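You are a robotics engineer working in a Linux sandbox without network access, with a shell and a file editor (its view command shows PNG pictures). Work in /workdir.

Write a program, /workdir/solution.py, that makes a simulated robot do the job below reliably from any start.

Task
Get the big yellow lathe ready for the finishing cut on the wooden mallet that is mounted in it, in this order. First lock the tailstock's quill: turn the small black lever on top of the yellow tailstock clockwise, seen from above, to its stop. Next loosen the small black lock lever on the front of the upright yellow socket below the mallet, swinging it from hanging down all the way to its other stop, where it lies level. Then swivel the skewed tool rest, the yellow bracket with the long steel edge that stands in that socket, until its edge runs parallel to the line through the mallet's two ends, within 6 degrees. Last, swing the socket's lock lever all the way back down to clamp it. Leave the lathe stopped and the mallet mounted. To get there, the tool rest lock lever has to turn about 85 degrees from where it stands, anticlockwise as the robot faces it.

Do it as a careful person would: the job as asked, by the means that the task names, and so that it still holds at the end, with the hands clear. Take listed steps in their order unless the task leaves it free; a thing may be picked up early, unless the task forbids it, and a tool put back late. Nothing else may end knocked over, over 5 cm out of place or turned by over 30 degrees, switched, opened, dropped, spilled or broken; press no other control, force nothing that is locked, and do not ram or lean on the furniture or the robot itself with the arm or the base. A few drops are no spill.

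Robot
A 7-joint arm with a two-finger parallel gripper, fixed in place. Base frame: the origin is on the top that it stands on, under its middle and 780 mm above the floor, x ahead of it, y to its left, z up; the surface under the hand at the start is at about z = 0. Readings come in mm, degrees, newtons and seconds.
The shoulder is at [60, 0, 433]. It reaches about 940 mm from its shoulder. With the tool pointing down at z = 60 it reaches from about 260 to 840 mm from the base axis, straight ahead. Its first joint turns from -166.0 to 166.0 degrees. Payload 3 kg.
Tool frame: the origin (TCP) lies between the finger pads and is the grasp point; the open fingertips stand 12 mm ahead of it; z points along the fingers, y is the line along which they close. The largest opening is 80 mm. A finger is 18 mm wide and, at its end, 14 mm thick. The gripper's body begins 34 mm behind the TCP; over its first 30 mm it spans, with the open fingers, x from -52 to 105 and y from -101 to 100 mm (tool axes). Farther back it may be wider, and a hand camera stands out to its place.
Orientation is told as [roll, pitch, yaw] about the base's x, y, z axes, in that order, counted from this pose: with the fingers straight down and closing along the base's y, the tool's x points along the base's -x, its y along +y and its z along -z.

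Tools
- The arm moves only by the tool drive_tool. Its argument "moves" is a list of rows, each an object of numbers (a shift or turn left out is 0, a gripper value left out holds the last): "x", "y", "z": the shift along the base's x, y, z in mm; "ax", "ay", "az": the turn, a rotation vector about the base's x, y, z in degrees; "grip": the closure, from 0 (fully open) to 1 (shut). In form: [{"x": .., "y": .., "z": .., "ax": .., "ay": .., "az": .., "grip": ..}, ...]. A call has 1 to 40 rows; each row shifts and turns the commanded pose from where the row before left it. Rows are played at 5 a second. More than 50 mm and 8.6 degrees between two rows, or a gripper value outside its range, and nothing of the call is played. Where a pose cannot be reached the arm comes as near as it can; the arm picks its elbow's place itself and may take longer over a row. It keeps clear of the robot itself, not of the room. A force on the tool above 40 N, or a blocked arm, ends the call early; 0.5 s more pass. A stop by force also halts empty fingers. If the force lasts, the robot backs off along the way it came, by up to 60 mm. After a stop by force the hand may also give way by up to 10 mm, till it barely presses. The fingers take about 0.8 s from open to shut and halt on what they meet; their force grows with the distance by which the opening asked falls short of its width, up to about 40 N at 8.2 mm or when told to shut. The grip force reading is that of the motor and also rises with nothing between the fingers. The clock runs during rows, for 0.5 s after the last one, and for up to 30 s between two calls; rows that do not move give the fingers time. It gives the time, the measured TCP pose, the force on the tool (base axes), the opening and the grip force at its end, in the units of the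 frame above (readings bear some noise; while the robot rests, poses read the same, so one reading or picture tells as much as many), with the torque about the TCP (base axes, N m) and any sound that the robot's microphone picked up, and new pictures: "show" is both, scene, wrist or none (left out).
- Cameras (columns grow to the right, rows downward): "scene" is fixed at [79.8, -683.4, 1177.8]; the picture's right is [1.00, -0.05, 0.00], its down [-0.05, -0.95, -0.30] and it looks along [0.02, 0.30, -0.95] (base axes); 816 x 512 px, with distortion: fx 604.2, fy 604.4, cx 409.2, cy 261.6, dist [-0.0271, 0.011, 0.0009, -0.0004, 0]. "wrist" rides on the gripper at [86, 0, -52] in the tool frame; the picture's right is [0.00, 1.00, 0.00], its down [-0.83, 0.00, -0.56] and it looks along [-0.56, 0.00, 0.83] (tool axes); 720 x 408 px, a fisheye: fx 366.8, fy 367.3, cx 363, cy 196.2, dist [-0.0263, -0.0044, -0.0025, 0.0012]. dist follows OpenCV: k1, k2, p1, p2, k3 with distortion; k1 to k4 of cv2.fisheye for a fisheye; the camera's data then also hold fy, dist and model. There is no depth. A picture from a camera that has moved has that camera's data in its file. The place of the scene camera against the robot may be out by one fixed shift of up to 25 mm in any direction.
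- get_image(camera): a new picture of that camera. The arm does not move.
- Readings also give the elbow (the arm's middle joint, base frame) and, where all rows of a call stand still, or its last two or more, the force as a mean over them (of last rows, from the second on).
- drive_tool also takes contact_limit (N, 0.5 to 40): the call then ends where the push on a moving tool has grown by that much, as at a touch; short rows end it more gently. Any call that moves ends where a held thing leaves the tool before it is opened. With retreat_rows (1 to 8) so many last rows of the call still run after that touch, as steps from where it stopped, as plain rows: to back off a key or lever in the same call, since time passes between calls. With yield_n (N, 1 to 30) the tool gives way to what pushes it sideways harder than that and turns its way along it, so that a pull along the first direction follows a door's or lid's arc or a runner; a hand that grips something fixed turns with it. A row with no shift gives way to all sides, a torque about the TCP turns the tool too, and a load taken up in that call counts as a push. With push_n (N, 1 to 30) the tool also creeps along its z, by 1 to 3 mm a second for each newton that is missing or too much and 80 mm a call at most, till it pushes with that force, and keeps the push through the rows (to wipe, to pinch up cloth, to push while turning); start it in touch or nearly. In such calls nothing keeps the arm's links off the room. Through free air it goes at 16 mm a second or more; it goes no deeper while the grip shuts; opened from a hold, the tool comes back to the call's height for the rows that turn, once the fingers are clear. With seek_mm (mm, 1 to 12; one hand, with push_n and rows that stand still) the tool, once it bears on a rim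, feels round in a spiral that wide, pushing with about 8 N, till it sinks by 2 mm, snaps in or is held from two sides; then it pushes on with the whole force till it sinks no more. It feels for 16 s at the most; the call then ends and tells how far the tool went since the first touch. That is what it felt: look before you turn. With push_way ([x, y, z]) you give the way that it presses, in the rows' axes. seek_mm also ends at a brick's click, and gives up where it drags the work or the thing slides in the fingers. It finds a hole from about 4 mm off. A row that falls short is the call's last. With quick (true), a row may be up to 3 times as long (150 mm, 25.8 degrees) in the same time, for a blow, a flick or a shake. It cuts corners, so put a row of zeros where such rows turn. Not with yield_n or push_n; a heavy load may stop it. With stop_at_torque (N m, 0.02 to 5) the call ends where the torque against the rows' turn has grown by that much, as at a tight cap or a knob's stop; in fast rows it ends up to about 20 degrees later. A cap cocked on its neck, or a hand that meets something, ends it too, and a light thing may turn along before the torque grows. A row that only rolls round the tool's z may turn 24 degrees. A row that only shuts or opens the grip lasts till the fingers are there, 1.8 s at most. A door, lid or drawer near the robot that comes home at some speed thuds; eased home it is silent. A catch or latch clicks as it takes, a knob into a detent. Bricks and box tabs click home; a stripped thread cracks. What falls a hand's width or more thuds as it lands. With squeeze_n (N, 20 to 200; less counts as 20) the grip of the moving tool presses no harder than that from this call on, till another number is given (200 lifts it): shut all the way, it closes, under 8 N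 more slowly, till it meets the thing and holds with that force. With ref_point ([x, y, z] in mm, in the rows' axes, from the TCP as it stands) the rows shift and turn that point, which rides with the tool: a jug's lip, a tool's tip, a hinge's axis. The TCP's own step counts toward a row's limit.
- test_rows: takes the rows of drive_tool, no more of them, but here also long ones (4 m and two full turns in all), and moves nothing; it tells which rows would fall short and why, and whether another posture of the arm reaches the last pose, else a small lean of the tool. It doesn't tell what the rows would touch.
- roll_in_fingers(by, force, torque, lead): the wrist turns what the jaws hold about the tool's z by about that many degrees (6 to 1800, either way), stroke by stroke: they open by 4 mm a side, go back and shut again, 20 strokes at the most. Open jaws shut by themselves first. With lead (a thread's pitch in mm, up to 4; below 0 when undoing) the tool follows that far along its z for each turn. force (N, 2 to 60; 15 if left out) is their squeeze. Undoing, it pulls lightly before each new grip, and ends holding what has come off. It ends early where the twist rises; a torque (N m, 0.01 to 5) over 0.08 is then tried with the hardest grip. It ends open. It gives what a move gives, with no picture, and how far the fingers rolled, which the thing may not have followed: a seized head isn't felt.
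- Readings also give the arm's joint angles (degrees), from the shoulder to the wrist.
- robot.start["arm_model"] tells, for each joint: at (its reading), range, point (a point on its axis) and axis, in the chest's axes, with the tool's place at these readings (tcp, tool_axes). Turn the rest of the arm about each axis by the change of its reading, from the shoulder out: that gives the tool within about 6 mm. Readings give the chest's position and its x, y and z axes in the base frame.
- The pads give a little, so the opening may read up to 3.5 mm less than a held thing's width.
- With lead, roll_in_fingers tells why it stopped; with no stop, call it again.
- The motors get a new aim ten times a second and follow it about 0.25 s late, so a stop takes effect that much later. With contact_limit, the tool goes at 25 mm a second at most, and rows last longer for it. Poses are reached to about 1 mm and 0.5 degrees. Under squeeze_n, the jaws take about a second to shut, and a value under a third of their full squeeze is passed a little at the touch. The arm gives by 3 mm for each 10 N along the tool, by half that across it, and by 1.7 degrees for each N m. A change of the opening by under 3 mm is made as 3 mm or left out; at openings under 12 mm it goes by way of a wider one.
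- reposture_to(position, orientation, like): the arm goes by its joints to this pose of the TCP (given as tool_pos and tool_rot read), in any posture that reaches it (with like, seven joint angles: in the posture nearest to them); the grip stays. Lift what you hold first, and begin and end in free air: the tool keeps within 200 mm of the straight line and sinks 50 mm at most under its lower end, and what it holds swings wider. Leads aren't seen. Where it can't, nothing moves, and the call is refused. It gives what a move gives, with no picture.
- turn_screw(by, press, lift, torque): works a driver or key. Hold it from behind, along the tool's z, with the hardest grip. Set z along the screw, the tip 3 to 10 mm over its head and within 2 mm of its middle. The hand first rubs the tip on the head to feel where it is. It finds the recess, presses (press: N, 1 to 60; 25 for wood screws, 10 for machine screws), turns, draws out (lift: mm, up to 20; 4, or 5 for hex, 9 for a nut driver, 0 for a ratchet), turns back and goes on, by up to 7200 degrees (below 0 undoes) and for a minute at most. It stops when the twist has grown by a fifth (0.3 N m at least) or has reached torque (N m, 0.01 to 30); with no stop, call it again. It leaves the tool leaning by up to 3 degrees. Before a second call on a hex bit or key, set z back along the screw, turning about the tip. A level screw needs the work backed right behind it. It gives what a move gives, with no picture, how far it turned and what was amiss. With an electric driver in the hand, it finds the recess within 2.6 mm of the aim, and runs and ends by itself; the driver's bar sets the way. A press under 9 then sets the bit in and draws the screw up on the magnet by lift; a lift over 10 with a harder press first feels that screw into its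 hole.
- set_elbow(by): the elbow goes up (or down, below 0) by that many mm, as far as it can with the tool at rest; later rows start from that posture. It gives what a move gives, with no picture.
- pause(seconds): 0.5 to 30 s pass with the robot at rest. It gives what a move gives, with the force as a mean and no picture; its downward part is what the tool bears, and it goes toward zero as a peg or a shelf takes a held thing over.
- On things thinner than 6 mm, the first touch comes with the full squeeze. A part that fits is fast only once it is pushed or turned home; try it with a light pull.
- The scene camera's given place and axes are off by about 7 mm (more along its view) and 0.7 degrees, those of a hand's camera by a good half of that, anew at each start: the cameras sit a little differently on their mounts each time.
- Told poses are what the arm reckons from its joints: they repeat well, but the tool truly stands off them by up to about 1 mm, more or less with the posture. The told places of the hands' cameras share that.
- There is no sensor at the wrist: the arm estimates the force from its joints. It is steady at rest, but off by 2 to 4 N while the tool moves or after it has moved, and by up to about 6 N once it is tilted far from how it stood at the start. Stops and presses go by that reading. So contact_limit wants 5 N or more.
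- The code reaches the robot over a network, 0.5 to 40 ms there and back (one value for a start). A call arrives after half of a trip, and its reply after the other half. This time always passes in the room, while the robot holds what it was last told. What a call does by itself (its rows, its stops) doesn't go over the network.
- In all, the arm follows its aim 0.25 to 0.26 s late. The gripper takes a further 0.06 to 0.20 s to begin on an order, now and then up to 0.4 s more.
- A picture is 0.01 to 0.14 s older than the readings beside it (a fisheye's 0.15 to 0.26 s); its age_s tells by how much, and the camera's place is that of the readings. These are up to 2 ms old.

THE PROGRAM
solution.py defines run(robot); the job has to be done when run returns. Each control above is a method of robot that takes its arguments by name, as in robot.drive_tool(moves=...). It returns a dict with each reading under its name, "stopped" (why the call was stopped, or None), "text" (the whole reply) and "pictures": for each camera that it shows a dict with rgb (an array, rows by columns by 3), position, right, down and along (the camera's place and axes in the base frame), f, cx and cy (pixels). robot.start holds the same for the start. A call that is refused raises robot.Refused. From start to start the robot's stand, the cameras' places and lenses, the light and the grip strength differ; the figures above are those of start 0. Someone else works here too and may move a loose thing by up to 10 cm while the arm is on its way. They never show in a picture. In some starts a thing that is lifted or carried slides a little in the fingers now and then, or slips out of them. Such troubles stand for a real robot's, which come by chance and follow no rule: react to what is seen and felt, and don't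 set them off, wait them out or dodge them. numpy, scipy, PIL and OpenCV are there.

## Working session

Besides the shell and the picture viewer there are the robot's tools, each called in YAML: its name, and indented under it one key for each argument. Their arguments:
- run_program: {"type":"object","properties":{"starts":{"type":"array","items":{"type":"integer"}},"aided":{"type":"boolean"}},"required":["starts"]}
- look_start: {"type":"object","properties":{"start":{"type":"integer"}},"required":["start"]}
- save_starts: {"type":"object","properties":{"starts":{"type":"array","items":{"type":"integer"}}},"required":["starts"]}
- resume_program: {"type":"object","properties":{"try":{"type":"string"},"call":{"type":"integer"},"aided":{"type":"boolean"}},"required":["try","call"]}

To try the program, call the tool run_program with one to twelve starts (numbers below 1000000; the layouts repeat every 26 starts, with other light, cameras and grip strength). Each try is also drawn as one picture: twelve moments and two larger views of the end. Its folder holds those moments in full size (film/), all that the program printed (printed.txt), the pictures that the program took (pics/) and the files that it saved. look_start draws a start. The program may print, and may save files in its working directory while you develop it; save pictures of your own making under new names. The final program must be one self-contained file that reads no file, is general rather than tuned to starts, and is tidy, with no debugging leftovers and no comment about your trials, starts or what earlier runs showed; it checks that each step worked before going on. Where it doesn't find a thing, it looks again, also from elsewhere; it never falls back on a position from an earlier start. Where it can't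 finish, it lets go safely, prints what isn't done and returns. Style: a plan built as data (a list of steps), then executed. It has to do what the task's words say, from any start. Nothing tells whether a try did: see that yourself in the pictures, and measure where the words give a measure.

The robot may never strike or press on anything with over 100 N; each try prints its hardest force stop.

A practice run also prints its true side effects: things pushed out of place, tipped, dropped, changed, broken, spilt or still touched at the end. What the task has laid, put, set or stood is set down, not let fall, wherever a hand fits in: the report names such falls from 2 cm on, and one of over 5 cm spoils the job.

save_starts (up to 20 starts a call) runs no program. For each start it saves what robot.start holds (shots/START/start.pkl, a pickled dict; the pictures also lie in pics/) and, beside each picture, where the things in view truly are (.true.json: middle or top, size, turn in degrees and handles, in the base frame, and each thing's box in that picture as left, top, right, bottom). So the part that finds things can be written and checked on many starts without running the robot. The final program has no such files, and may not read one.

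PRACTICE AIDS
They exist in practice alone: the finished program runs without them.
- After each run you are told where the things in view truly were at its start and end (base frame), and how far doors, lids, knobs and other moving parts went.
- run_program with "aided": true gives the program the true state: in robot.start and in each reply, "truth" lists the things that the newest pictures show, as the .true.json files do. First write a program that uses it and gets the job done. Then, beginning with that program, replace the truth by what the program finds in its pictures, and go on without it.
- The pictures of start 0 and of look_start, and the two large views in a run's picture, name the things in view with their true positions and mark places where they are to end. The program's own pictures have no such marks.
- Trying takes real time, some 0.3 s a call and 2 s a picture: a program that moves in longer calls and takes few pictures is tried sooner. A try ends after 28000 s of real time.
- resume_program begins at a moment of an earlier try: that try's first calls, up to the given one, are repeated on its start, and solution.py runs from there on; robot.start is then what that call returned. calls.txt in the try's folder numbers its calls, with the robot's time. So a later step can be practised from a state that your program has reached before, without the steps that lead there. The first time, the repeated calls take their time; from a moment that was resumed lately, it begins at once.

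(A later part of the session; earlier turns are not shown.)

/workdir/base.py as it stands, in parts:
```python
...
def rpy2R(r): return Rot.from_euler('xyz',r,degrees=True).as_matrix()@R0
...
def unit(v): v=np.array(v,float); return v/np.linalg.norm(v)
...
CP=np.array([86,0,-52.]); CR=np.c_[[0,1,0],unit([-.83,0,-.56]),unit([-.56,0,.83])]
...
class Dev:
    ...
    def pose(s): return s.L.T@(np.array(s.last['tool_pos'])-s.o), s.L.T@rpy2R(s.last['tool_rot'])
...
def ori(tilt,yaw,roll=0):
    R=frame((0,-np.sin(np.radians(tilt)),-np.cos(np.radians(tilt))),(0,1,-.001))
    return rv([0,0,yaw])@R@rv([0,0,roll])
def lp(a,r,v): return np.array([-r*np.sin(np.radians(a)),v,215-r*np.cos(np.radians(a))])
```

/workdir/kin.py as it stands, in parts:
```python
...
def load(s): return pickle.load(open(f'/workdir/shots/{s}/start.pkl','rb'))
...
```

View /workdir/v/a.png

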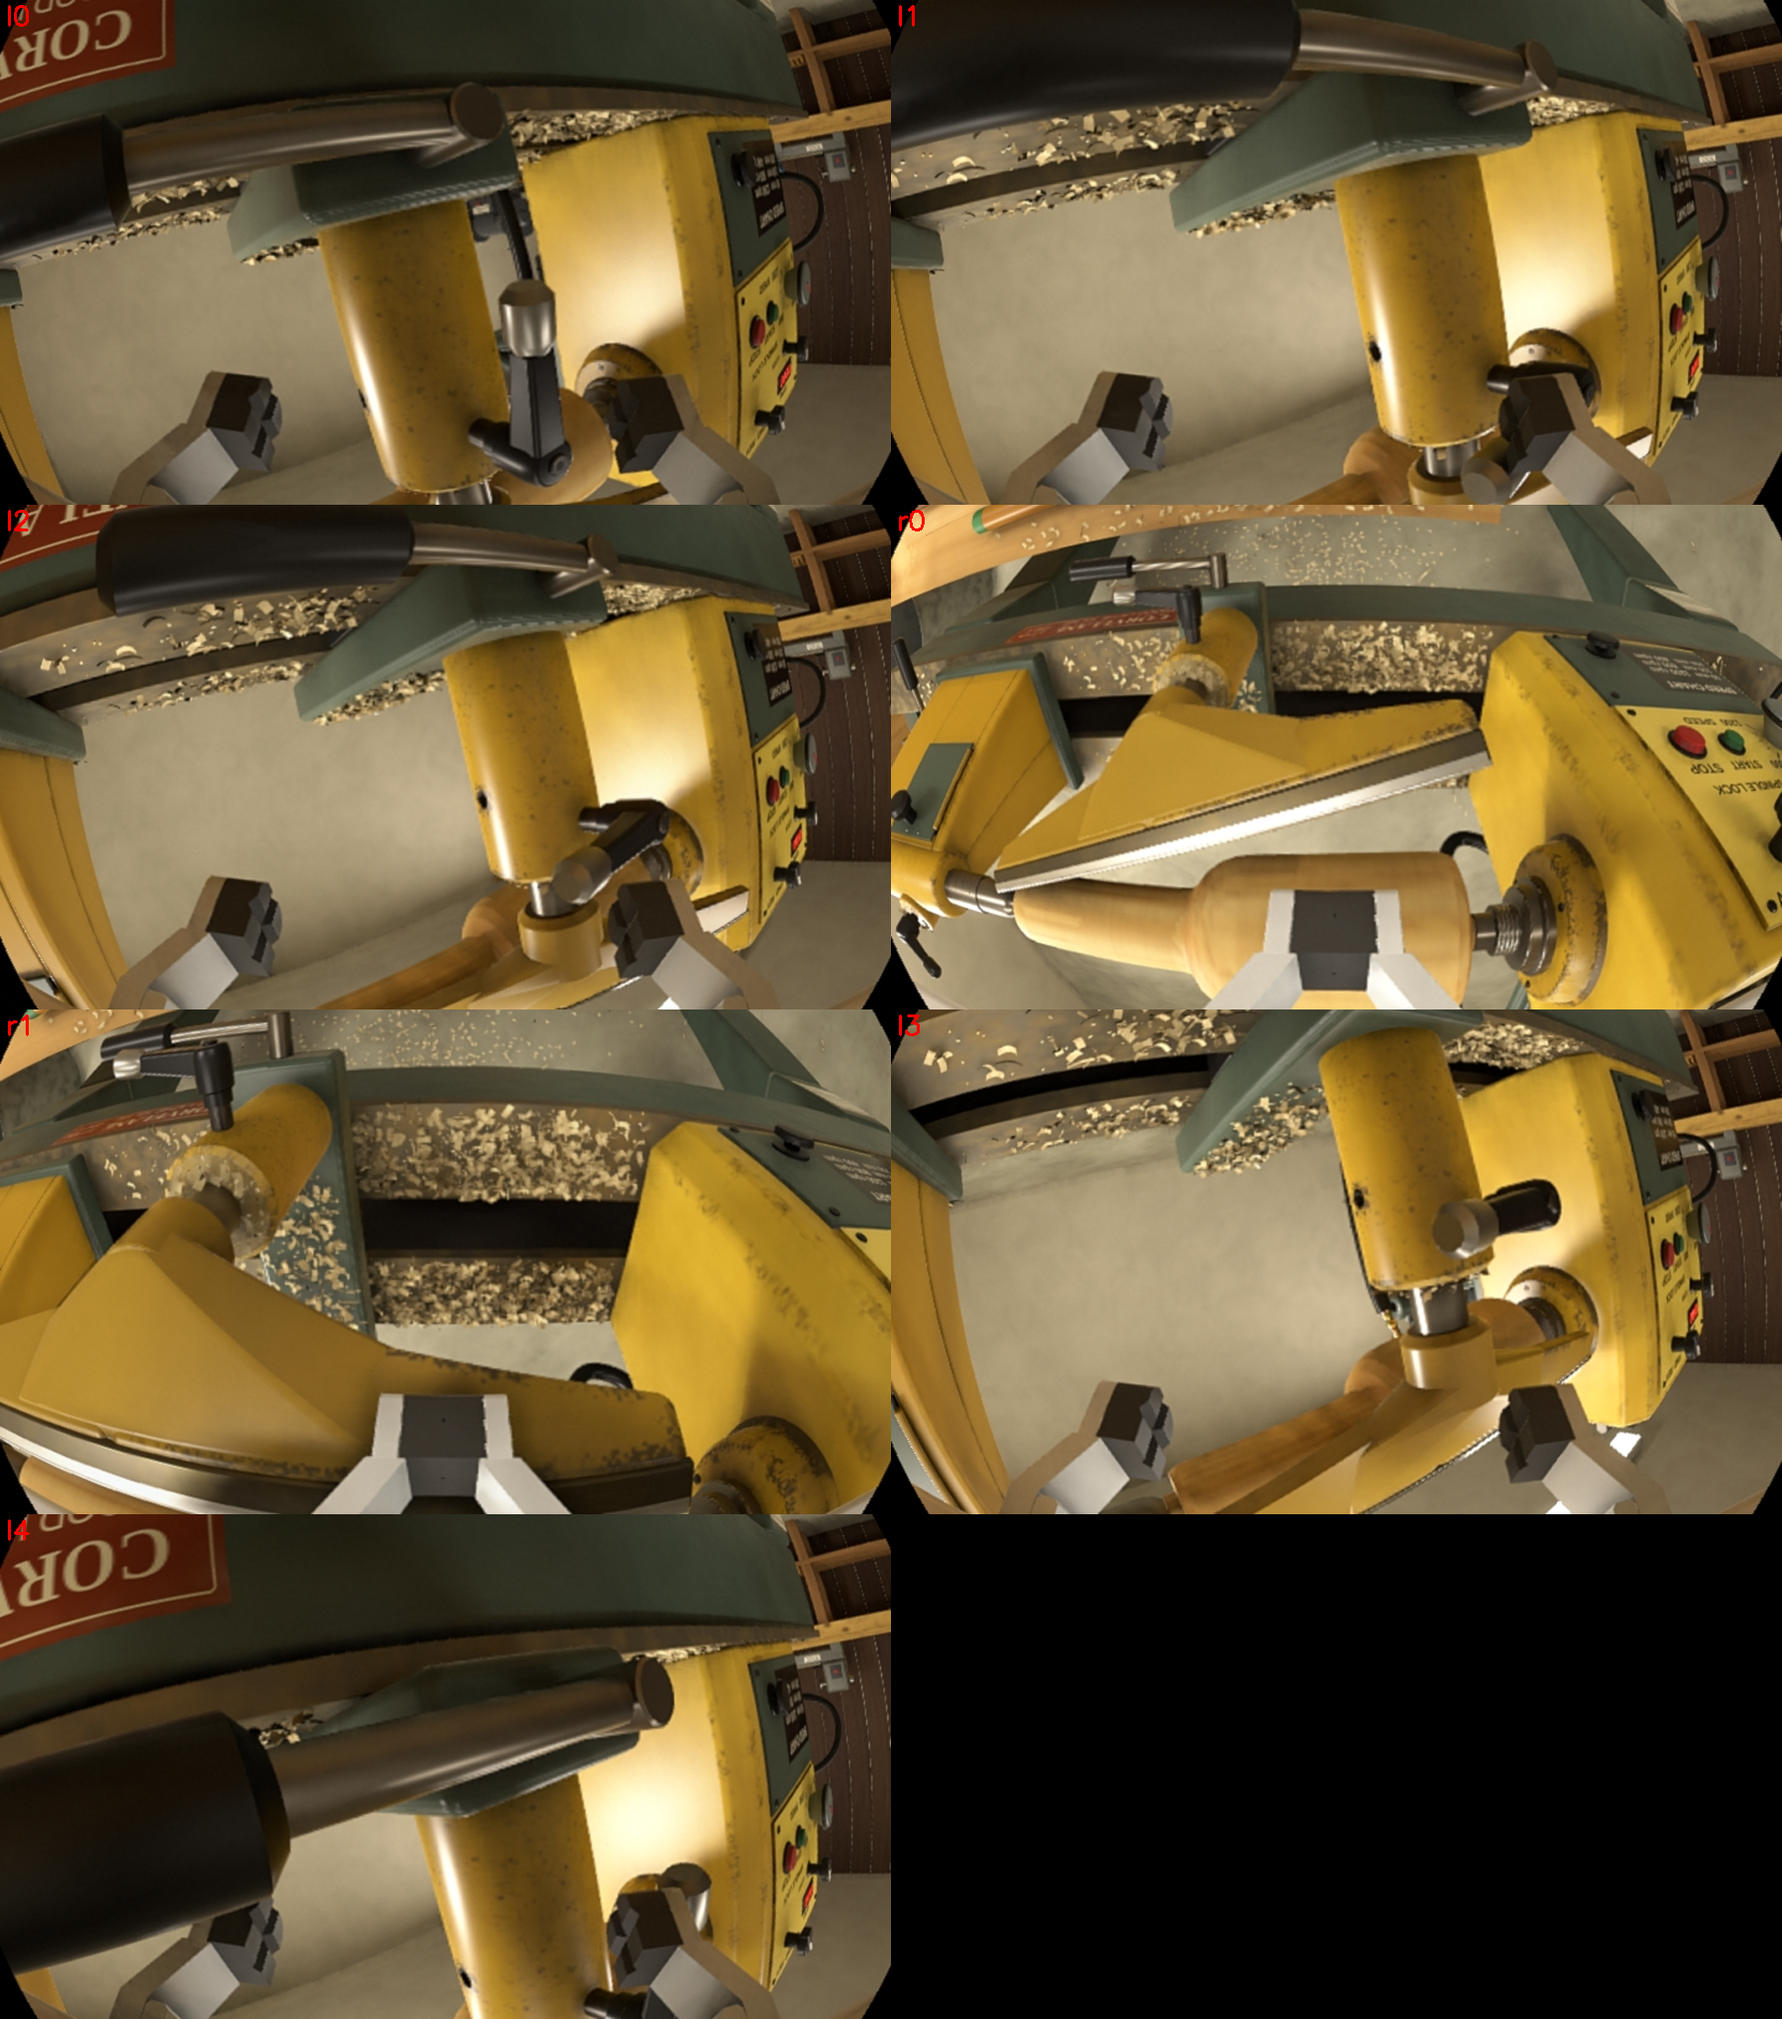

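View /workdir/v/b.png

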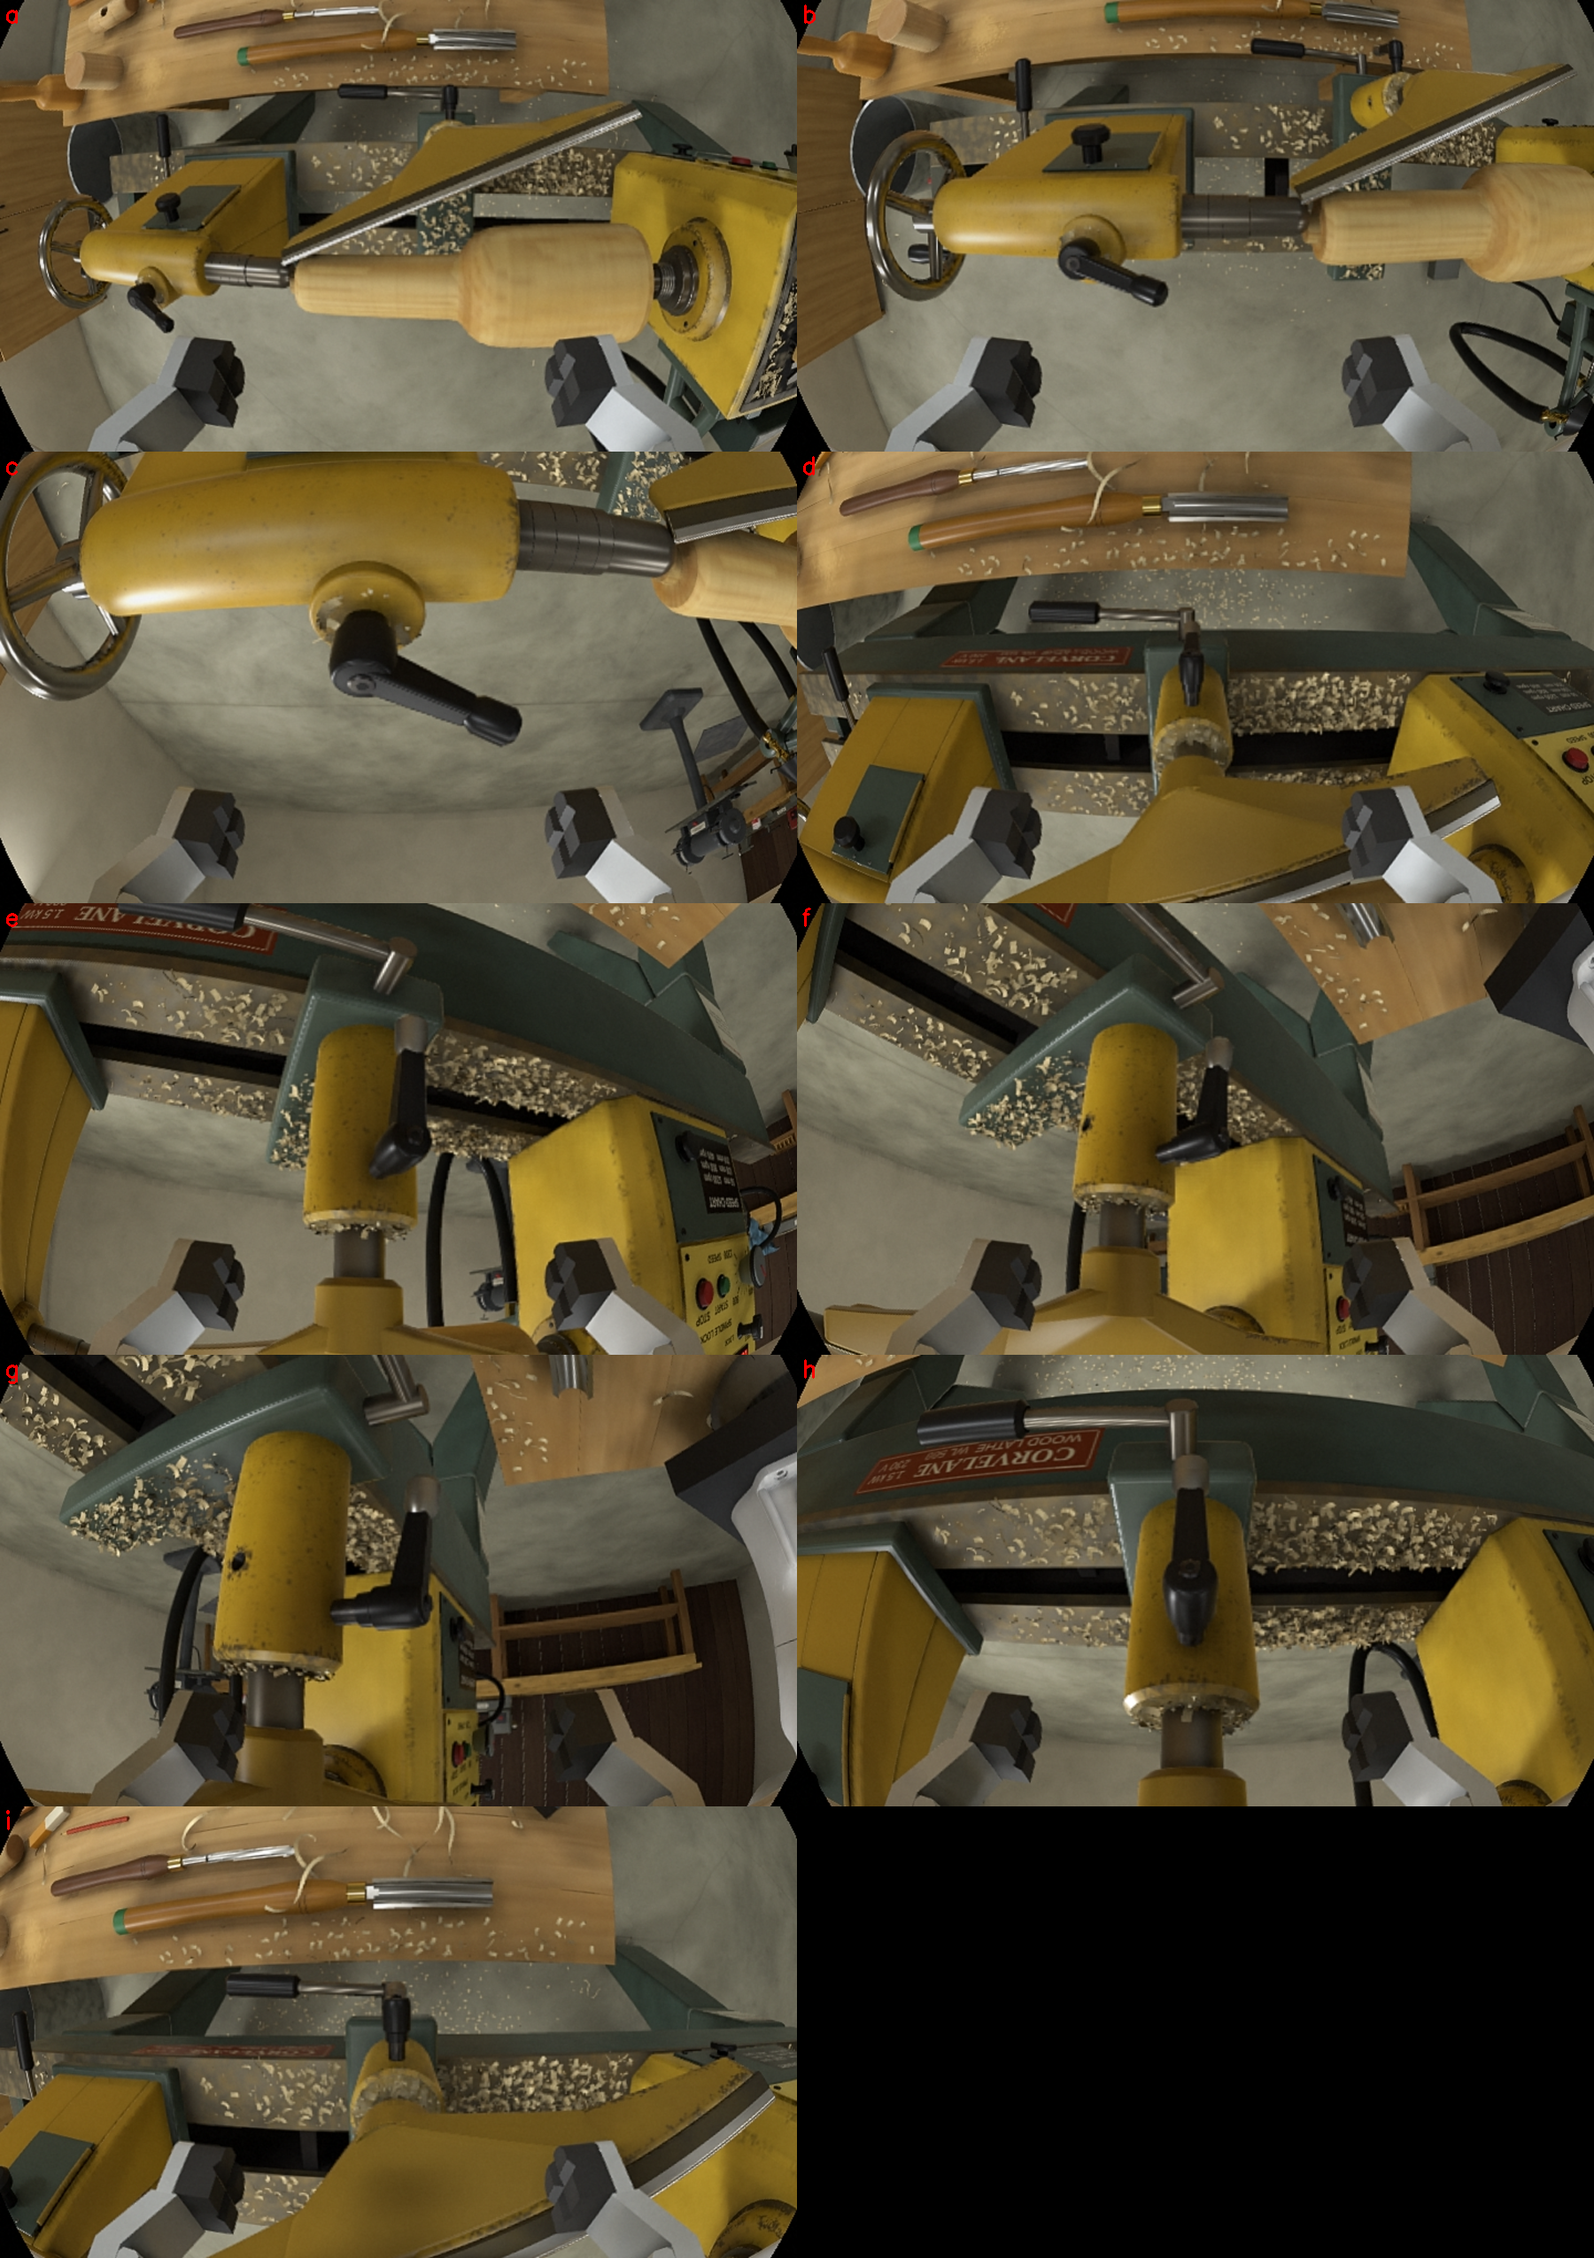

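```bash
cd /workdir; cat > /tmp/p.py <<'E'
import sys; sys.path.insert(0,'/workdir')
from base import *
for n in 'abcdefghi':
    d=pickle.load(open(f'runs/003_start1/{n}.pkl','rb')); L=d['L']; p=L.T@(np.array(d['tool_pos'])-d['o']); R=L.T@rpy2R(d['tool_rot'])
    z=R[:,2]; print(n,p,'cam',p+R@CP,'z',z*100,'x',R[:,0]*100,d['q'])
R=ori(60,40,15); off=R@[0,47,0]
print(R*100,off)
for a,r,v,b in((-30,46,77,40),(-30,46,77,0),(80,46,77,0),(60,46,77,45),(125,50,70,40),(125,50,70,0),(14,50,70,0)):
    p=lp(a,r,v)-off-b*R[:,2]; print(a,p,p+R@CP)
E
python3 /tmp/p.py; cat aik.py; cat runs/006_start23/printed.txt | cut -c1-220
```

```text
a [-10.9 -40.7 600.1] cam [ -0.6  19.7 679.8] z [-11.8  37.3 -92. ] x [ 4.9 92.8 37. ] [-65.5, -1.2, 2.3, 93.4, -13.8, 106.3, -18.5]
b [-211.2 -116.7  553.1] cam [-208.1  -60.2  636.1] z [ -3.5  41.7 -90.8] x [ 1.4 90.9 41.6] [-74.8, 47.0, -6.9, 28.2, -12.8, 123.5, -40.4]
c [-273.2 -107.6  477.1] cam [-273.1   -9.9  500.7] z [ -0.1 -30.2 -95.3] x [  0.2  95.3 -30.2] [-88.1, 16.3, -2.3, 94.0, 15.4, 58.0, -52.0]
d [ -0.1  94.8 413.2] cam [ -0.5 169.1 480.9] z [  0.5  19.4 -98.1] x [-0.2 98.1 19.4] [-81.8, -26.4, 6.8, 146.4, -2.6, 69.7, -29.8]
e [-22.8 106.3 277.1] cam [-60.  199.7 279.7] z [ 18.2 -46.1 -86.9] x [-32.3  80.7 -49.5] [-51.2, -21.7, -36.5, 168.0, 41.5, 20.9, -101.9]
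f [-71.7 107.2 295.4] cam [-150.1  170.   299.5] z [ 37.6 -30.1 -87.6] x [-68.4  54.8 -48.2] [-51.5, -12.9, -45.3, 152.4, 26.7, 46.3, -122.1]
g [-55.9  75.5 267.6] cam [-149.9  110.1  260.3] z [ 54.2 -20.  -81.6] x [-76.6  28.2 -57.8] [-45.1, 3.7, -48.3, 142.4, 38.9, 60.7, -145.9]
h [  0.   73.  273.7] cam [ -0.6 170.2 299. ] z [  0.3 -28.6 -95.8] x [ -0.5  95.8 -28.6] [-59.3, -15.9, -16.7, 168.1, 17.8, 13.5, -48.1]
i [ -0.6  34.6 386.7] cam [ -0.3  89.4 470.9] z [  0.2  43.5 -90. ] x [ 0.5 90.  43.5] [-69.7, -6.0, 1.5, 130.1, -9.7, 80.1, -19.1]
[[-11.2  82.3  55.7]
 [ 53.6  52.2 -66.3]
 [-83.7  22.4 -50. ]] [38.7 24.5 10.5]
-30 [-38.   79.  184.6] [-76.5 159.6 138.7]
-30 [-15.7  52.5 164.6] [-54.3 133.1 118.7]
80 [-84.   52.5 196.5] [-122.6  133.1  150.5]
60 [-103.6   82.3  204. ] [-142.2  163.   158. ]
125 [-101.9   72.   253.1] [-140.5  152.6  207.2]
125 [-79.6  45.5 233.1] [-118.2  126.1  187.2]
14 [-50.8  45.5 156. ] [-89.4 126.1 110. ]
import numpy as np
from base import *
S=np.array([60,0,432.8]); LIM=np.array([[-164,164],[-99,99],[-164,164],[6,174],[-164,164],[-33,179],[-209,119.]])
def aik(p,R,q7=np.arange(-208,119,3.)):
    """all postures (n,7), and E (elbow), W"""
    c,s=np.cos(np.radians(q7))[:,None],np.sin(np.radians(q7))[:,None]
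    x6=c*R[:,0]-s*R[:,1]; y6=s*R[:,0]+c*R[:,1]; z6=R[:,2]
    W=p-207*z6+88*x6; w=W-S; d=np.linalg.norm(w,axis=1)
    a,b=np.hypot(82.5,316),np.hypot(82.5,384); off=np.arctan2(82.5,316)+np.arctan2(82.5,384)
    with np.errstate(invalid='ignore'):
        q4=np.arccos((d*d-a*a-b*b)/(2*a*b))+off
        wx=82.5*np.cos(q4)-316*np.sin(q4)-82.5; wz=82.5*np.sin(q4)+316*np.cos(q4)+384
        A=(w*x6).sum(1); B=w@z6
        out=[]
        for sg in(1,-1):
            # z4 = cos(q6) z6 - sin(q6) x6
            q6=np.arctan2(-A,B)+sg*np.arccos(wz/np.hypot(A,B))
            z4=np.cos(q6)[:,None]*z6-np.sin(q6)[:,None]*x6
            x4=(w-wz[:,None]*z4)/wx[:,None]; y4=np.cross(z4,x4)
            q5=np.arctan2(-(y6*x4).sum(1),(y6*y4).sum(1))
            z3=np.cos(q4)[:,None]*z4-np.sin(q4)[:,None]*x4; x3=np.cos(q4)[:,None]*x4+np.sin(q4)[:,None]*z4
            for s2 in(1,-1):
                q2=s2*np.arccos(z3[:,2]); q1=np.arctan2(s2*z3[:,1],s2*z3[:,0]); q3=np.arctan2(s2*y4[:,2],-s2*x3[:,2])
                q=np.degrees(np.c_[q1,q2,q3,q4,q5,(q6+np.pi/2)%(2*np.pi)-np.pi/2,np.radians(q7)])
                out.append(np.c_[q,S+316*z3+82.5*x3,W])
    o=np.vstack(out); o=o[np.isfinite(o).all(1)]
    return o
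def margin(q): return np.minimum(q[:,:7]-LIM[:,0],LIM[:,1]-q[:,:7]).min(1)
front t 2.4 p [-149.5  100.3  449.8] err [ 0.5  0.3 -0.2] [ 0.2 -0.2 -0.1] F [-0.2 -0.2  0.7] M [0.14, -0.24, 0.1] w 80.1 0.0 q [-14, -50, -22, 156, -18, 73, -44]  [80.0, 0.0, 19.7] []
pre t 6.4 p [-37.9  79.6 183.6] err [ 0.1  0.6 -1. ] [ 0.2  0.1 -0. ] F [-1.9  1.8  1. ] M [-0.06, 0.2, 0.29] w 80.1 0.1 q [-33, 5, -15, 171, 89, 61, -160]  [80.0, 0.0, 19.7] []
in t 9.6 p [-15.6  51.9 164.7] err [ 0.1 -0.6  0.1] [ 0.2  0.1 -0. ] F [-2.1  1.9  0.6] M [-0.12, 0.24, 0.24] w 80.1 0.0 q [-29, 11, -10, 168, 100, 62, -164]  [80.0, 0.0, 19.7] []
a-20 t 10.4 p [-22.7  52.3 160.9] err [ 0.3 -0.2 -0.3] [0.2 0.1 0. ] F [-0.4  0.2  0.7] M [0.01, 0.2, 0.24] w 80.1 0.1 q [-30, 13, -11, 167, 99, 62, -164]  [80.0, 0.0, 19.7] []
a-10 t 11.3 p [-29.   52.9 158.8] err [ 1.7  0.4 -0.4] [0.2 0.1 0.1] F [6.2 2.7 1.8] M [-0.01, 0.32, 0.08] w 80.1 0.5 q [-30, 13, -12, 166, 98, 62, -164]  [80.0, 2.5, 19.6] []
a0 t 12.1 p [-36.4  53.2 158.9] err [2.3 0.7 0.4] [ 0.2 -0.1  0.1] F [8.2 3.7 7. ] M [0.28, 0.21, 0.09] w 80.1 0.4 q [-31, 14, -12, 166, 96, 63, -163]  [80.0, 12.9, 19.3] []
a10 t 12.9 p [-43.9  53.5 159.9] err [2.8 1.  0.7] [ 0.2 -0.2  0.1] F [9.4 4.5 7.6] M [0.35, 0.24, 0.07] w 80.1 0.1 q [-32, 14, -13, 165, 94, 63, -162]  [80.0, 23.3, 16.6] []
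a20 t 13.8 p [-50.8  53.7 162. ] err [3.6 1.2 0.8] [ 0.2 -0.2  0.2] F [12.1  4.7  7.6] M [0.19, 0.17, 0.16] w 80.1 0.3 q [-32, 14, -14, 164, 93, 63, -162]  [80.0, 33.8, 16.6] []
a30 t 14.6 p [-56.8  54.2 165.1] err [4.9 1.7 0.5] [ 0.2 -0.2  0.3] F [14.1  8.1  7.8] M [0.03, 0.19, 0.2] w 80.1 0.3 q [-32, 13, -14, 164, 91, 63, -161]  [80.0, 43.7, 16.6] []
a40 t 15.5 p [-65.8  54.6 168.4] err [ 2.5  2.1 -0.8] [0.1 0.2 0.3] F [ 8.   7.3 -1.4] M [-0.13, 0.39, 0.1] w 80.1 0.2 q [-33, 12, -15, 164, 90, 63, -160]  [80.0, 55.4, 16.6] []
a50 t 16.3 p [-71.6  54.9 173.3] err [ 2.3  2.4 -1.6] [-0.   0.4  0.3] F [ 8.5  9.7 -3.7] M [-0.25, 0.38, 0.18] w 80.1 0.2 q [-33, 11, -16, 163, 88, 63, -159]  [80.0, 64.5, 16.6] []
a60 t 17.2 p [-76.   54.7 179.8] err [ 2.5  2.2 -1.7] [-0.   0.4  0.5] F [ 6.6  9.1 -4.1] M [-0.25, 0.29, 0.26] w 80.1 0.2 q [-34, 10, -16, 164, 86, 63, -158]  [80.0, 74.2, 16.6] []
a64 t 17.9 p [-77.9  54.9 182.6] err [ 2.1  2.4 -1.7] [-0.   0.5  0.3] F [ 5.1  7.2 -5. ] M [-0.19, 0.26, 0.23] w 80.1 0.1 q [-34, 9, -16, 164, 86, 63, -157]  [80.0, 78.2, 16.6] []
a68 t 18.6 p [-78.9  54.9 185. ] err [ 2.4  2.4 -2.2] [-0.   0.5  0.4] F [ 5.9  9.8 -6.7] M [-0.34, 0.29, 0.26] w 80.1 0.2 q [-34, 9, -17, 164, 85, 63, -156]  [80.0, 81.4, 16.5] []
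a72 t 19.3 p [-80.1  54.7 188.1] err [ 2.3  2.2 -2.2] [-0.   0.5  0.4] F [ 4.5  9.2 -6.3] M [-0.28, 0.25, 0.34] w 80.1 0.1 q [-34, 8, -17, 164, 85, 62, -156]  [80.0, 85.1, 16.5] []
a76 t 20.1 p [-81.6  54.9 191. ] err [ 1.7  2.4 -2.3] [-0.   0.5  0.3] F [ 3.2  7.1 -6.3] M [-0.28, 0.24, 0.22] w 80.1 0.0 q [-34, 7, -17, 164, 84, 62, -155]  [80.0, 89.0, 16.5] []
a80 t 20.8 p [-82.   54.7 192.2] err [ 2.   2.2 -4.3] [-0.2  1.   0.3] F [  1.9   9.5 -14.7] M [-0.47, 0.51, 0.28] w 80.1 0.0 q [-34, 7, -17, 164, 84, 62, -156]  [80.0, 90.0, 16.5] []
a84 t 21.7 p [-82.4  55.4 193.1] err [ 2.   2.9 -6.6] [-0.4  1.4  0.5] F [-0.6  1.4 -0.1] M [-0.07, 0.14, 0.13] w 80.1 0.0 q [-34, 6, -17, 164, 84, 62, -156] stopped in row 1: the force on the tool passed its [80.0, 90.0
out t 22.9 p [-104.    82.4  206.8] err [ 1.1  0.1 -0. ] [ 0.2 -0.3 -0.2] F [-0.6 -0.1  0. ] M [0.12, 0.07, 0.22] w 80.1 0.0 q [-38, 4, -22, 165, 75, 64, -152]  [80.0, 90.0, 16.5] []
rest t 28.0 p [100.3  51.  450.2] err [0.3 1.  0.2] [ 0.3 -0.  -0.3] F [-1.   0.5 -0.8] M [-0.1, -0.21, 0.06] w 0.0 33.4 q [-52, -77, 45, 154, 43, 96, -34]  [80.0, 90.0, 16.5] []
down t 33.7 p [ 99.9  51.1 345.5] err [-0.1  1.1  0.5] [-0.2  0.  -0.3] F [-0.7 -0.9  1.3] M [0.23, -0.15, 0.08] w 0.0 33.5 q [-48, -77, 60, 166, 58, 85, -35]  [80.0, 90.0, 16.5] []
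v40 t 34.6 p [100.   40.7 345.2] err [0.  0.7 0.2] [-0.1  0.  -0.3] F [-0.6  1.5  0.4] M [0.02, 0.01, 0.02] w 0.0 34.2 q [-50, -75, 61, 164, 58, 84, -36]  [80.0, 90.0, 16.5] []
v34 t 35.4 p [100.   34.9 345.3] err [0.  0.9 0.3] [-0.2  0.  -0.4] F [-0.4  1.9  0. ] M [-0.07, 0.01, 0.07] w 0.0 33.8 q [-51, -74, 61, 163, 58, 83, -36]  [80.0, 90.0, 15.1] []
v28 t 36.1 p [100.4  28.8 345.2] err [0.4 0.8 0.2] [-0.1  0.  -0.3] F [-1.3  1.2  0.2] M [-0.07, -0.03, 0.07] w 0.0 33.3 q [-52, -73, 62, 162, 59, 82, -36]  [80.0, 90.0, 12.2] []
v22 t 36.9 p [100.1  23.1 345.2] err [0.1 1.1 0.2] [-0.1  0.  -0.3] F [-0.6  2.   0. ] M [-0.12, -0.06, 0.08] w 0.0 34.1 q [-53, -73, 63, 161, 59, 82, -36]  [80.0, 90.0, 9.5] []
v16 t 37.7 p [100.4  17.  345.3] err [0.4 1.  0.3] [-0.1  0.  -0.3] F [0.6 3.  0. ] M [-0.14, 0.06, 0.02] w 0.0 34.0 q [-54, -72, 63, 160, 59, 82, -36]  [80.0, 90.0, 6.5] []
v10 t 38.4 p [100.5  11.  345.2] err [0.5 1.  0.2] [-0.1  0.  -0.3] F [-0.5  1.6 -0.4] M [-0.03, 0.03, -0.09] w 0.0 33.9 q [-56, -71, 64, 159, 59, 81, -36]  [80.0, 90.0, 3.4] []
v4 t 39.2 p [100.2   4.8 344.9] err [ 0.2  0.8 -0.1] [-0.1  0.  -0.3] F [-0.6  2.3 -0.3] M [-0.05, -0.08, -0.19] w 0.0 34.3 q [-57, -70, 64, 158, 60, 80, -36]  [80.0, 90.0, 0.4] []
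v-2 t 40.0 p [100.1  -1.  345. ] err [0.1 1.  0. ] [-0.2  0.  -0.3] F [-1.   2.6 -0.1] M [0.01, -0.13, -0.1] w 0.0 34.2 q [-58, -70, 65, 157, 60, 81, -37]  [80.0, 90.0, -2.5] []
up t 41.5 p [ 99.9  14.3 480. ] err [-0.1  1.3  0. ] [-0.3  0.1 -0.3] F [-0.6  1.4 -0.5] M [0.03, -0.04, -0.06] w 0.0 33.8 q [-59, -72, 46, 146, 43, 96, -35]  [80.0, 90.0, -2.5] []
pre2 t 45.4 p [-101.6   72.   253. ] err [ 0.3 -0.  -0.1] [ 0.2  0.  -0.1] F [-1.4  1.5  0.4] M [-0.14, 0.18, 0.28] w 80.1 0.0 q [-58, -8, 0, 167, 71, 65, -142]  [80.0, 90.0, -2.5] []
in t 48.6 p [-79.6  45.1 232.9] err [ 0.  -0.4 -0.2] [ 0.2  0.  -0.1] F [-2.2  1.9 -0.1] M [-0.21, 0.15, 0.2] w 80.1 0.1 q [-53, -3, 4, 167, 81, 61, -146]  [80.0, 90.0, -2.5] []
a115 t 49.5 p [-83.8  45.2 225.8] err [ 0.2 -0.3  0.2] [ 0.2  0.  -0.2] F [-2.6  1.2  0.5] M [-0.13, 0.01, 0.34] w 80.1 0.0 q [-54, -1, 3, 166, 81, 61, -147]  [80.0, 90.0, -2.5] []
a105 t 50.3 p [-86.2  45.4 218.5] err [ 0.8 -0.1  1.1] [ 0.3 -0.4 -0.3] F [ 0.9 -0.9  2.8] M [0.11, 0.17, 0.23] w 80.1 0.0 q [-54, 1, 3, 165, 81, 61, -148]  [80.0, 81.0, -2.5] []
a95 t 51.2 p [-87.   45.4 210.2] err [ 1.5 -0.1  1.4] [ 0.4 -0.5 -0.2] F [ 1.1 -0.1  5.9] M [0.2, -0.05, 0.28] w 80.1 0.3 q [-54, 3, 3, 164, 82, 61, -150]  [80.0, 71.2, -2.5] []
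a85 t 52.1 p [-87.4  45.5 201.5] err [1.1 0.  1.4] [ 0.4 -0.7 -0.2] F [1.3 1.8 9.2] M [0.28, -0.18, 0.27] w 80.1 0.3 q [-54, 6, 3, 163, 82, 61, -151]  [80.0, 60.7, -2.5] []
a75 t 52.9 p [-86.7  46.  193.5] err [0.3 0.5 2. ] [ 0.4 -0.8 -0.1] F [-0.6  1.5  9.1] M [0.24, -0.44, 0.33] w 80.1 0.4 q [-54, 8, 3, 163, 83, 60, -153]  [80.0, 52.2, -2.5] []
a65 t 53.8 p [-83.9  46.5 185.4] err [0.1 1.  2.1] [ 0.5 -0.8  0.1] F [ 0.   4.2 10.1] M [0.22, -0.27, 0.36] w 80.1 0.6 q [-54, 9, 3, 162, 84, 60, -154]  [80.0, 41.4, -2.5] []
a55 t 54.7 p [-79.7  46.8 177.8] err [-0.1  1.3  2. ] [ 0.4 -0.8  0.1] F [-1.4  3.7 10. ] M [0.26, -0.21, 0.48] w 80.1 0.4 q [-53, 11, 3, 162, 85, 60, -156]  [80.0, 31.3, -2.5] []
a45 t 55.6 p [-75.   46.8 171.4] err [-1.   1.3  2.3] [ 0.5 -0.7  0.1] F [-3.5  3.9  9.1] M [0.17, -0.17, 0.47] w 80.1 0.0 q [-53, 12, 4, 162, 87, 60, -157]  [80.0, 22.2, -2.5] []
a35 t 56.4 p [-68.3  46.6 164.3] err [-0.9  1.1  0.8] [ 0.4 -0.4 -0. ] F [-3.8  3.1  4.6] M [0.16, 0.08, 0.47] w 80.1 0.0 q [-52, 14, 4, 162, 89, 59, -159]  [80.0, 11.9, -2.5] []
a30 t 57.1 p [-65.5  46.2 162.3] err [-1.8  0.7  1.1] [ 0.4 -0.5  0.1] F [-6.2  3.1  7.5] M [0.21, -0.16, 0.61] w 79.9 0.0 q [-52, 14, 4, 162, 89, 59, -160]  [80.0, 8.8, -2.5] []
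a26 t 57.9 p [-62.3  45.8 160.5] err [-1.7  0.3  1. ] [ 0.4 -0.4  0. ] F [-6.5  1.9  4.8] M [0.11, -0.1, 0.5] w 79.7 0.2 q [-52, 14, 4, 162, 90, 59, -160]  [80.0, 4.7, -2.5] []
a22 t 58.6 p [-59.1  45.8 159.1] err [-1.7  0.3  1. ] [ 0.2 -0.3 -0.1] F [-8.   0.3  3.9] M [0.03, -0.21, 0.4] w 79.6 0.1 q [-52, 15, 5, 162, 91, 59, -161]  [80.0, 1.4, -2.5] []
a18 t 59.3 p [-57.4  45.9 158.9] err [-3.3  0.4  2. ] [ 0.4 -0.4 -0.2] F [-11.1   0.4   6.1] M [0.06, -0.34, 0.5] w 79.4 0.0 q [-52, 15, 5, 163, 91, 59, -161]  [80.0, -0.0, -2.5] []
a14 t 60.0 p [-56.2  46.1 158.7] err [-5.4  0.6  2.7] [ 0.4 -0.6  0. ] F [-17.7   0.5   9.8] M [0.1, -0.53, 0.67] w 78.9 0.1 q [-52, 15, 5, 163, 91, 59, -161]  [80.0, -0.0, -2.5] []
a10 t 60.8 p [-55.4  46.4 158.5] err [-8.   0.9  3.3] [ 0.4 -0.6  0. ] F [-23.3   0.1   9.6] M [0.13, -0.57, 0.77] w 78.4 0.0 q [-51, 15, 5, 163, 91, 59, -161]  [80.0, -0.0, -2.5] []
a6 t 61.5 p [-54.5  46.5 158.6] err [-10.6   1.    3.9] [ 0.4 -0.7  0.2] F [-30.2   2.   11.8] M [0.18, -0.69, 1.04] w 77.9 0.1 q [-51, 15, 5, 163, 91, 59, -161]  [80.0, -0.0, -2.5] []
a2 t 62.2 p [-53.7  46.6 158.8] err [-13.3   1.1   4.3] [ 0.5 -0.6  0.3] F [-35.7   2.1  11.4] M [0.14, -0.74, 1.1] w 77.4 0.0 q [-51, 15, 5, 163, 91, 59, -161]  [80.0, -0.0, -2.5] []
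a-2 t 63.1 p [-56.8  46.2 158.8] err [-19.9   0.7   4.3] [ 0.5 -0.4  0.4] F [-11.3  -1.3  -0.3] M [0.01, 0.15, 0.27] w 78.9 0.1 q [-51, 15, 5, 162, 91, 59, -161] stopped in row 1: the force on the tool passed its [80.0, 
out t 64.4 p [-67.2  72.4 175.8] err [5.  0.4 0.1] [-0.1 -0.2  0.1] F [-1.6 -0.2 -1.3] M [-0.12, 0.0, 0.19] w 76.7 0.0 q [-54, 10, 1, 166, 84, 60, -160]  [80.0, -0.0, -2.5] []
```

```bash
cd /workdir; cat > ex5.py <<'E'
def run(robot):
    D=Dev(robot); quiet=D.rep
    def rep(tag,goal=None):
        p,R=D.pose(); l=D.last; tr=[t['now'] for t in l['truth'] if t['name'] in('quill lock lever','tool rest lock lever','tool rest')]
        e=np.linalg.norm(p-goal[0]) if goal else 0
        f=np.linalg.norm(l['ft_force'])
        with open('log.txt','a') as fh: print(tag,l['time'],p,'e',round(e,1),'F',D.L.T@l['ft_force'],np.round(l['joint angles']).astype(int).tolist(),'elbow',D.L.T@(np.array(l['elbow'])-D.o),(l['stopped'] or '')[:60],tr,file=fh)
        if l['stopped'] or (e>2.5 and f<6): print(tag,round(e,1),(l['stopped'] or '')[:60],tr)
    D.rep=rep
    def go(poses,tag,**kw):
        r=D.go(poses,step=35,tag=tag,**kw); D.cmd=None
        if r['stopped']: raise StopIteration
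    def pic(n): D.last=robot.pause(seconds=.5); D.pic(n)
    def sweep(P,angles,fine,tag):
        D.go([P(a) for a in angles],tag=tag,contact_limit=25)
        prev=P(angles[-1])[0]
        for a in fine:
            t=unit(P(a)[0]-prev); prev=P(a)[0]
            D.go([P(a)],tag=f'{tag}{a}',contact_limit=20)
            f=-(D.L.T@D.last['ft_force'])@t; lag=(prev-D.pose()[0])@t
            if f>15 or D.last['stopped']: break
        print(tag,a,round(f,1),round(lag,1),[t['now'] for t in D.last['truth'] if t['name'] in('quill lock lever','tool rest lock lever','tool rest')])
        return a
    R=ori(60,40,15); off=R@[0,47,0]; V=ori(0,0)
    def P(a,r=46,v=77,back=0): return lp(a,r,v)-off-back*R[:,2],R
    def Q(a,z=418): return np.array([-284+48*np.cos(np.radians(a)),-123.6+48*np.sin(np.radians(a)),z]),V
    O=((-50,-45,560),ori(-10,0)); QV=((-265,-120,495),V); FR=((-130,100,470),ori(0,20)); SV=((-60,110,310),ori(30,30)); PRE=((-130,110,260),R)
    try:
        go([O],'over'); pic('o0')
        go([QV],'qv'); pic('q0')
        go([Q(20,470)],'qabove',grip=1)
        go([Q(20)],'qin',contact_limit=10)
        a=sweep(Q,range(10,-55,-8),range(-58,-85,-3),'quill')
        go([Q(a+15),Q(a+15,480)],'qout')
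        go([QV],'qv',grip=0); pic('q1')
        go([FR],'front'); pic('f0')
        go([SV],'sv'); pic('s0')
        go([PRE],'pre'); pic('p0')
        go([P(-30,back=40)],'pre'); pic('l0')
        go([P(-30)],'in',contact_limit=10)
        a=sweep(P,range(-22,67,8),range(69,95,3),'up')
        go([P(a-20),P(a-20,back=45)],'out')
        go([PRE],'pre'); pic('p1')
        go([SV],'sv'); pic('s1')
        go([FR,O],'over'); pic('o1')
        go([((100,65,450),V)],'rest',grip=1)
        go([((100,65,345),V)],'down',contact_limit=10)
        go([((100,-4,345),V)],'push',contact_limit=12)
        go([((100,15,345),V),((100,15,470),V)],'up')
        go([O],'over',grip=0); pic('o2')
        go([FR,PRE,P(125,50,70,40)],'pre2'); pic('l3')
        go([P(125,50,70)],'in',contact_limit=10)
        a=sweep(lambda a:P(a,50,70),range(117,28,-8),range(26,0,-3),'down')
        go([P(a+15,50,70),P(a+15,50,70,40)],'out',grip=0)
        go([PRE],'pre'); pic('p2')
        go([SV],'sv'); pic('s2')
        go([FR,O],'over'); pic('o3')
    except StopIteration: print('STOP')
E
cat base.py ex5.py > solution.py
```

```text
(no output)
```

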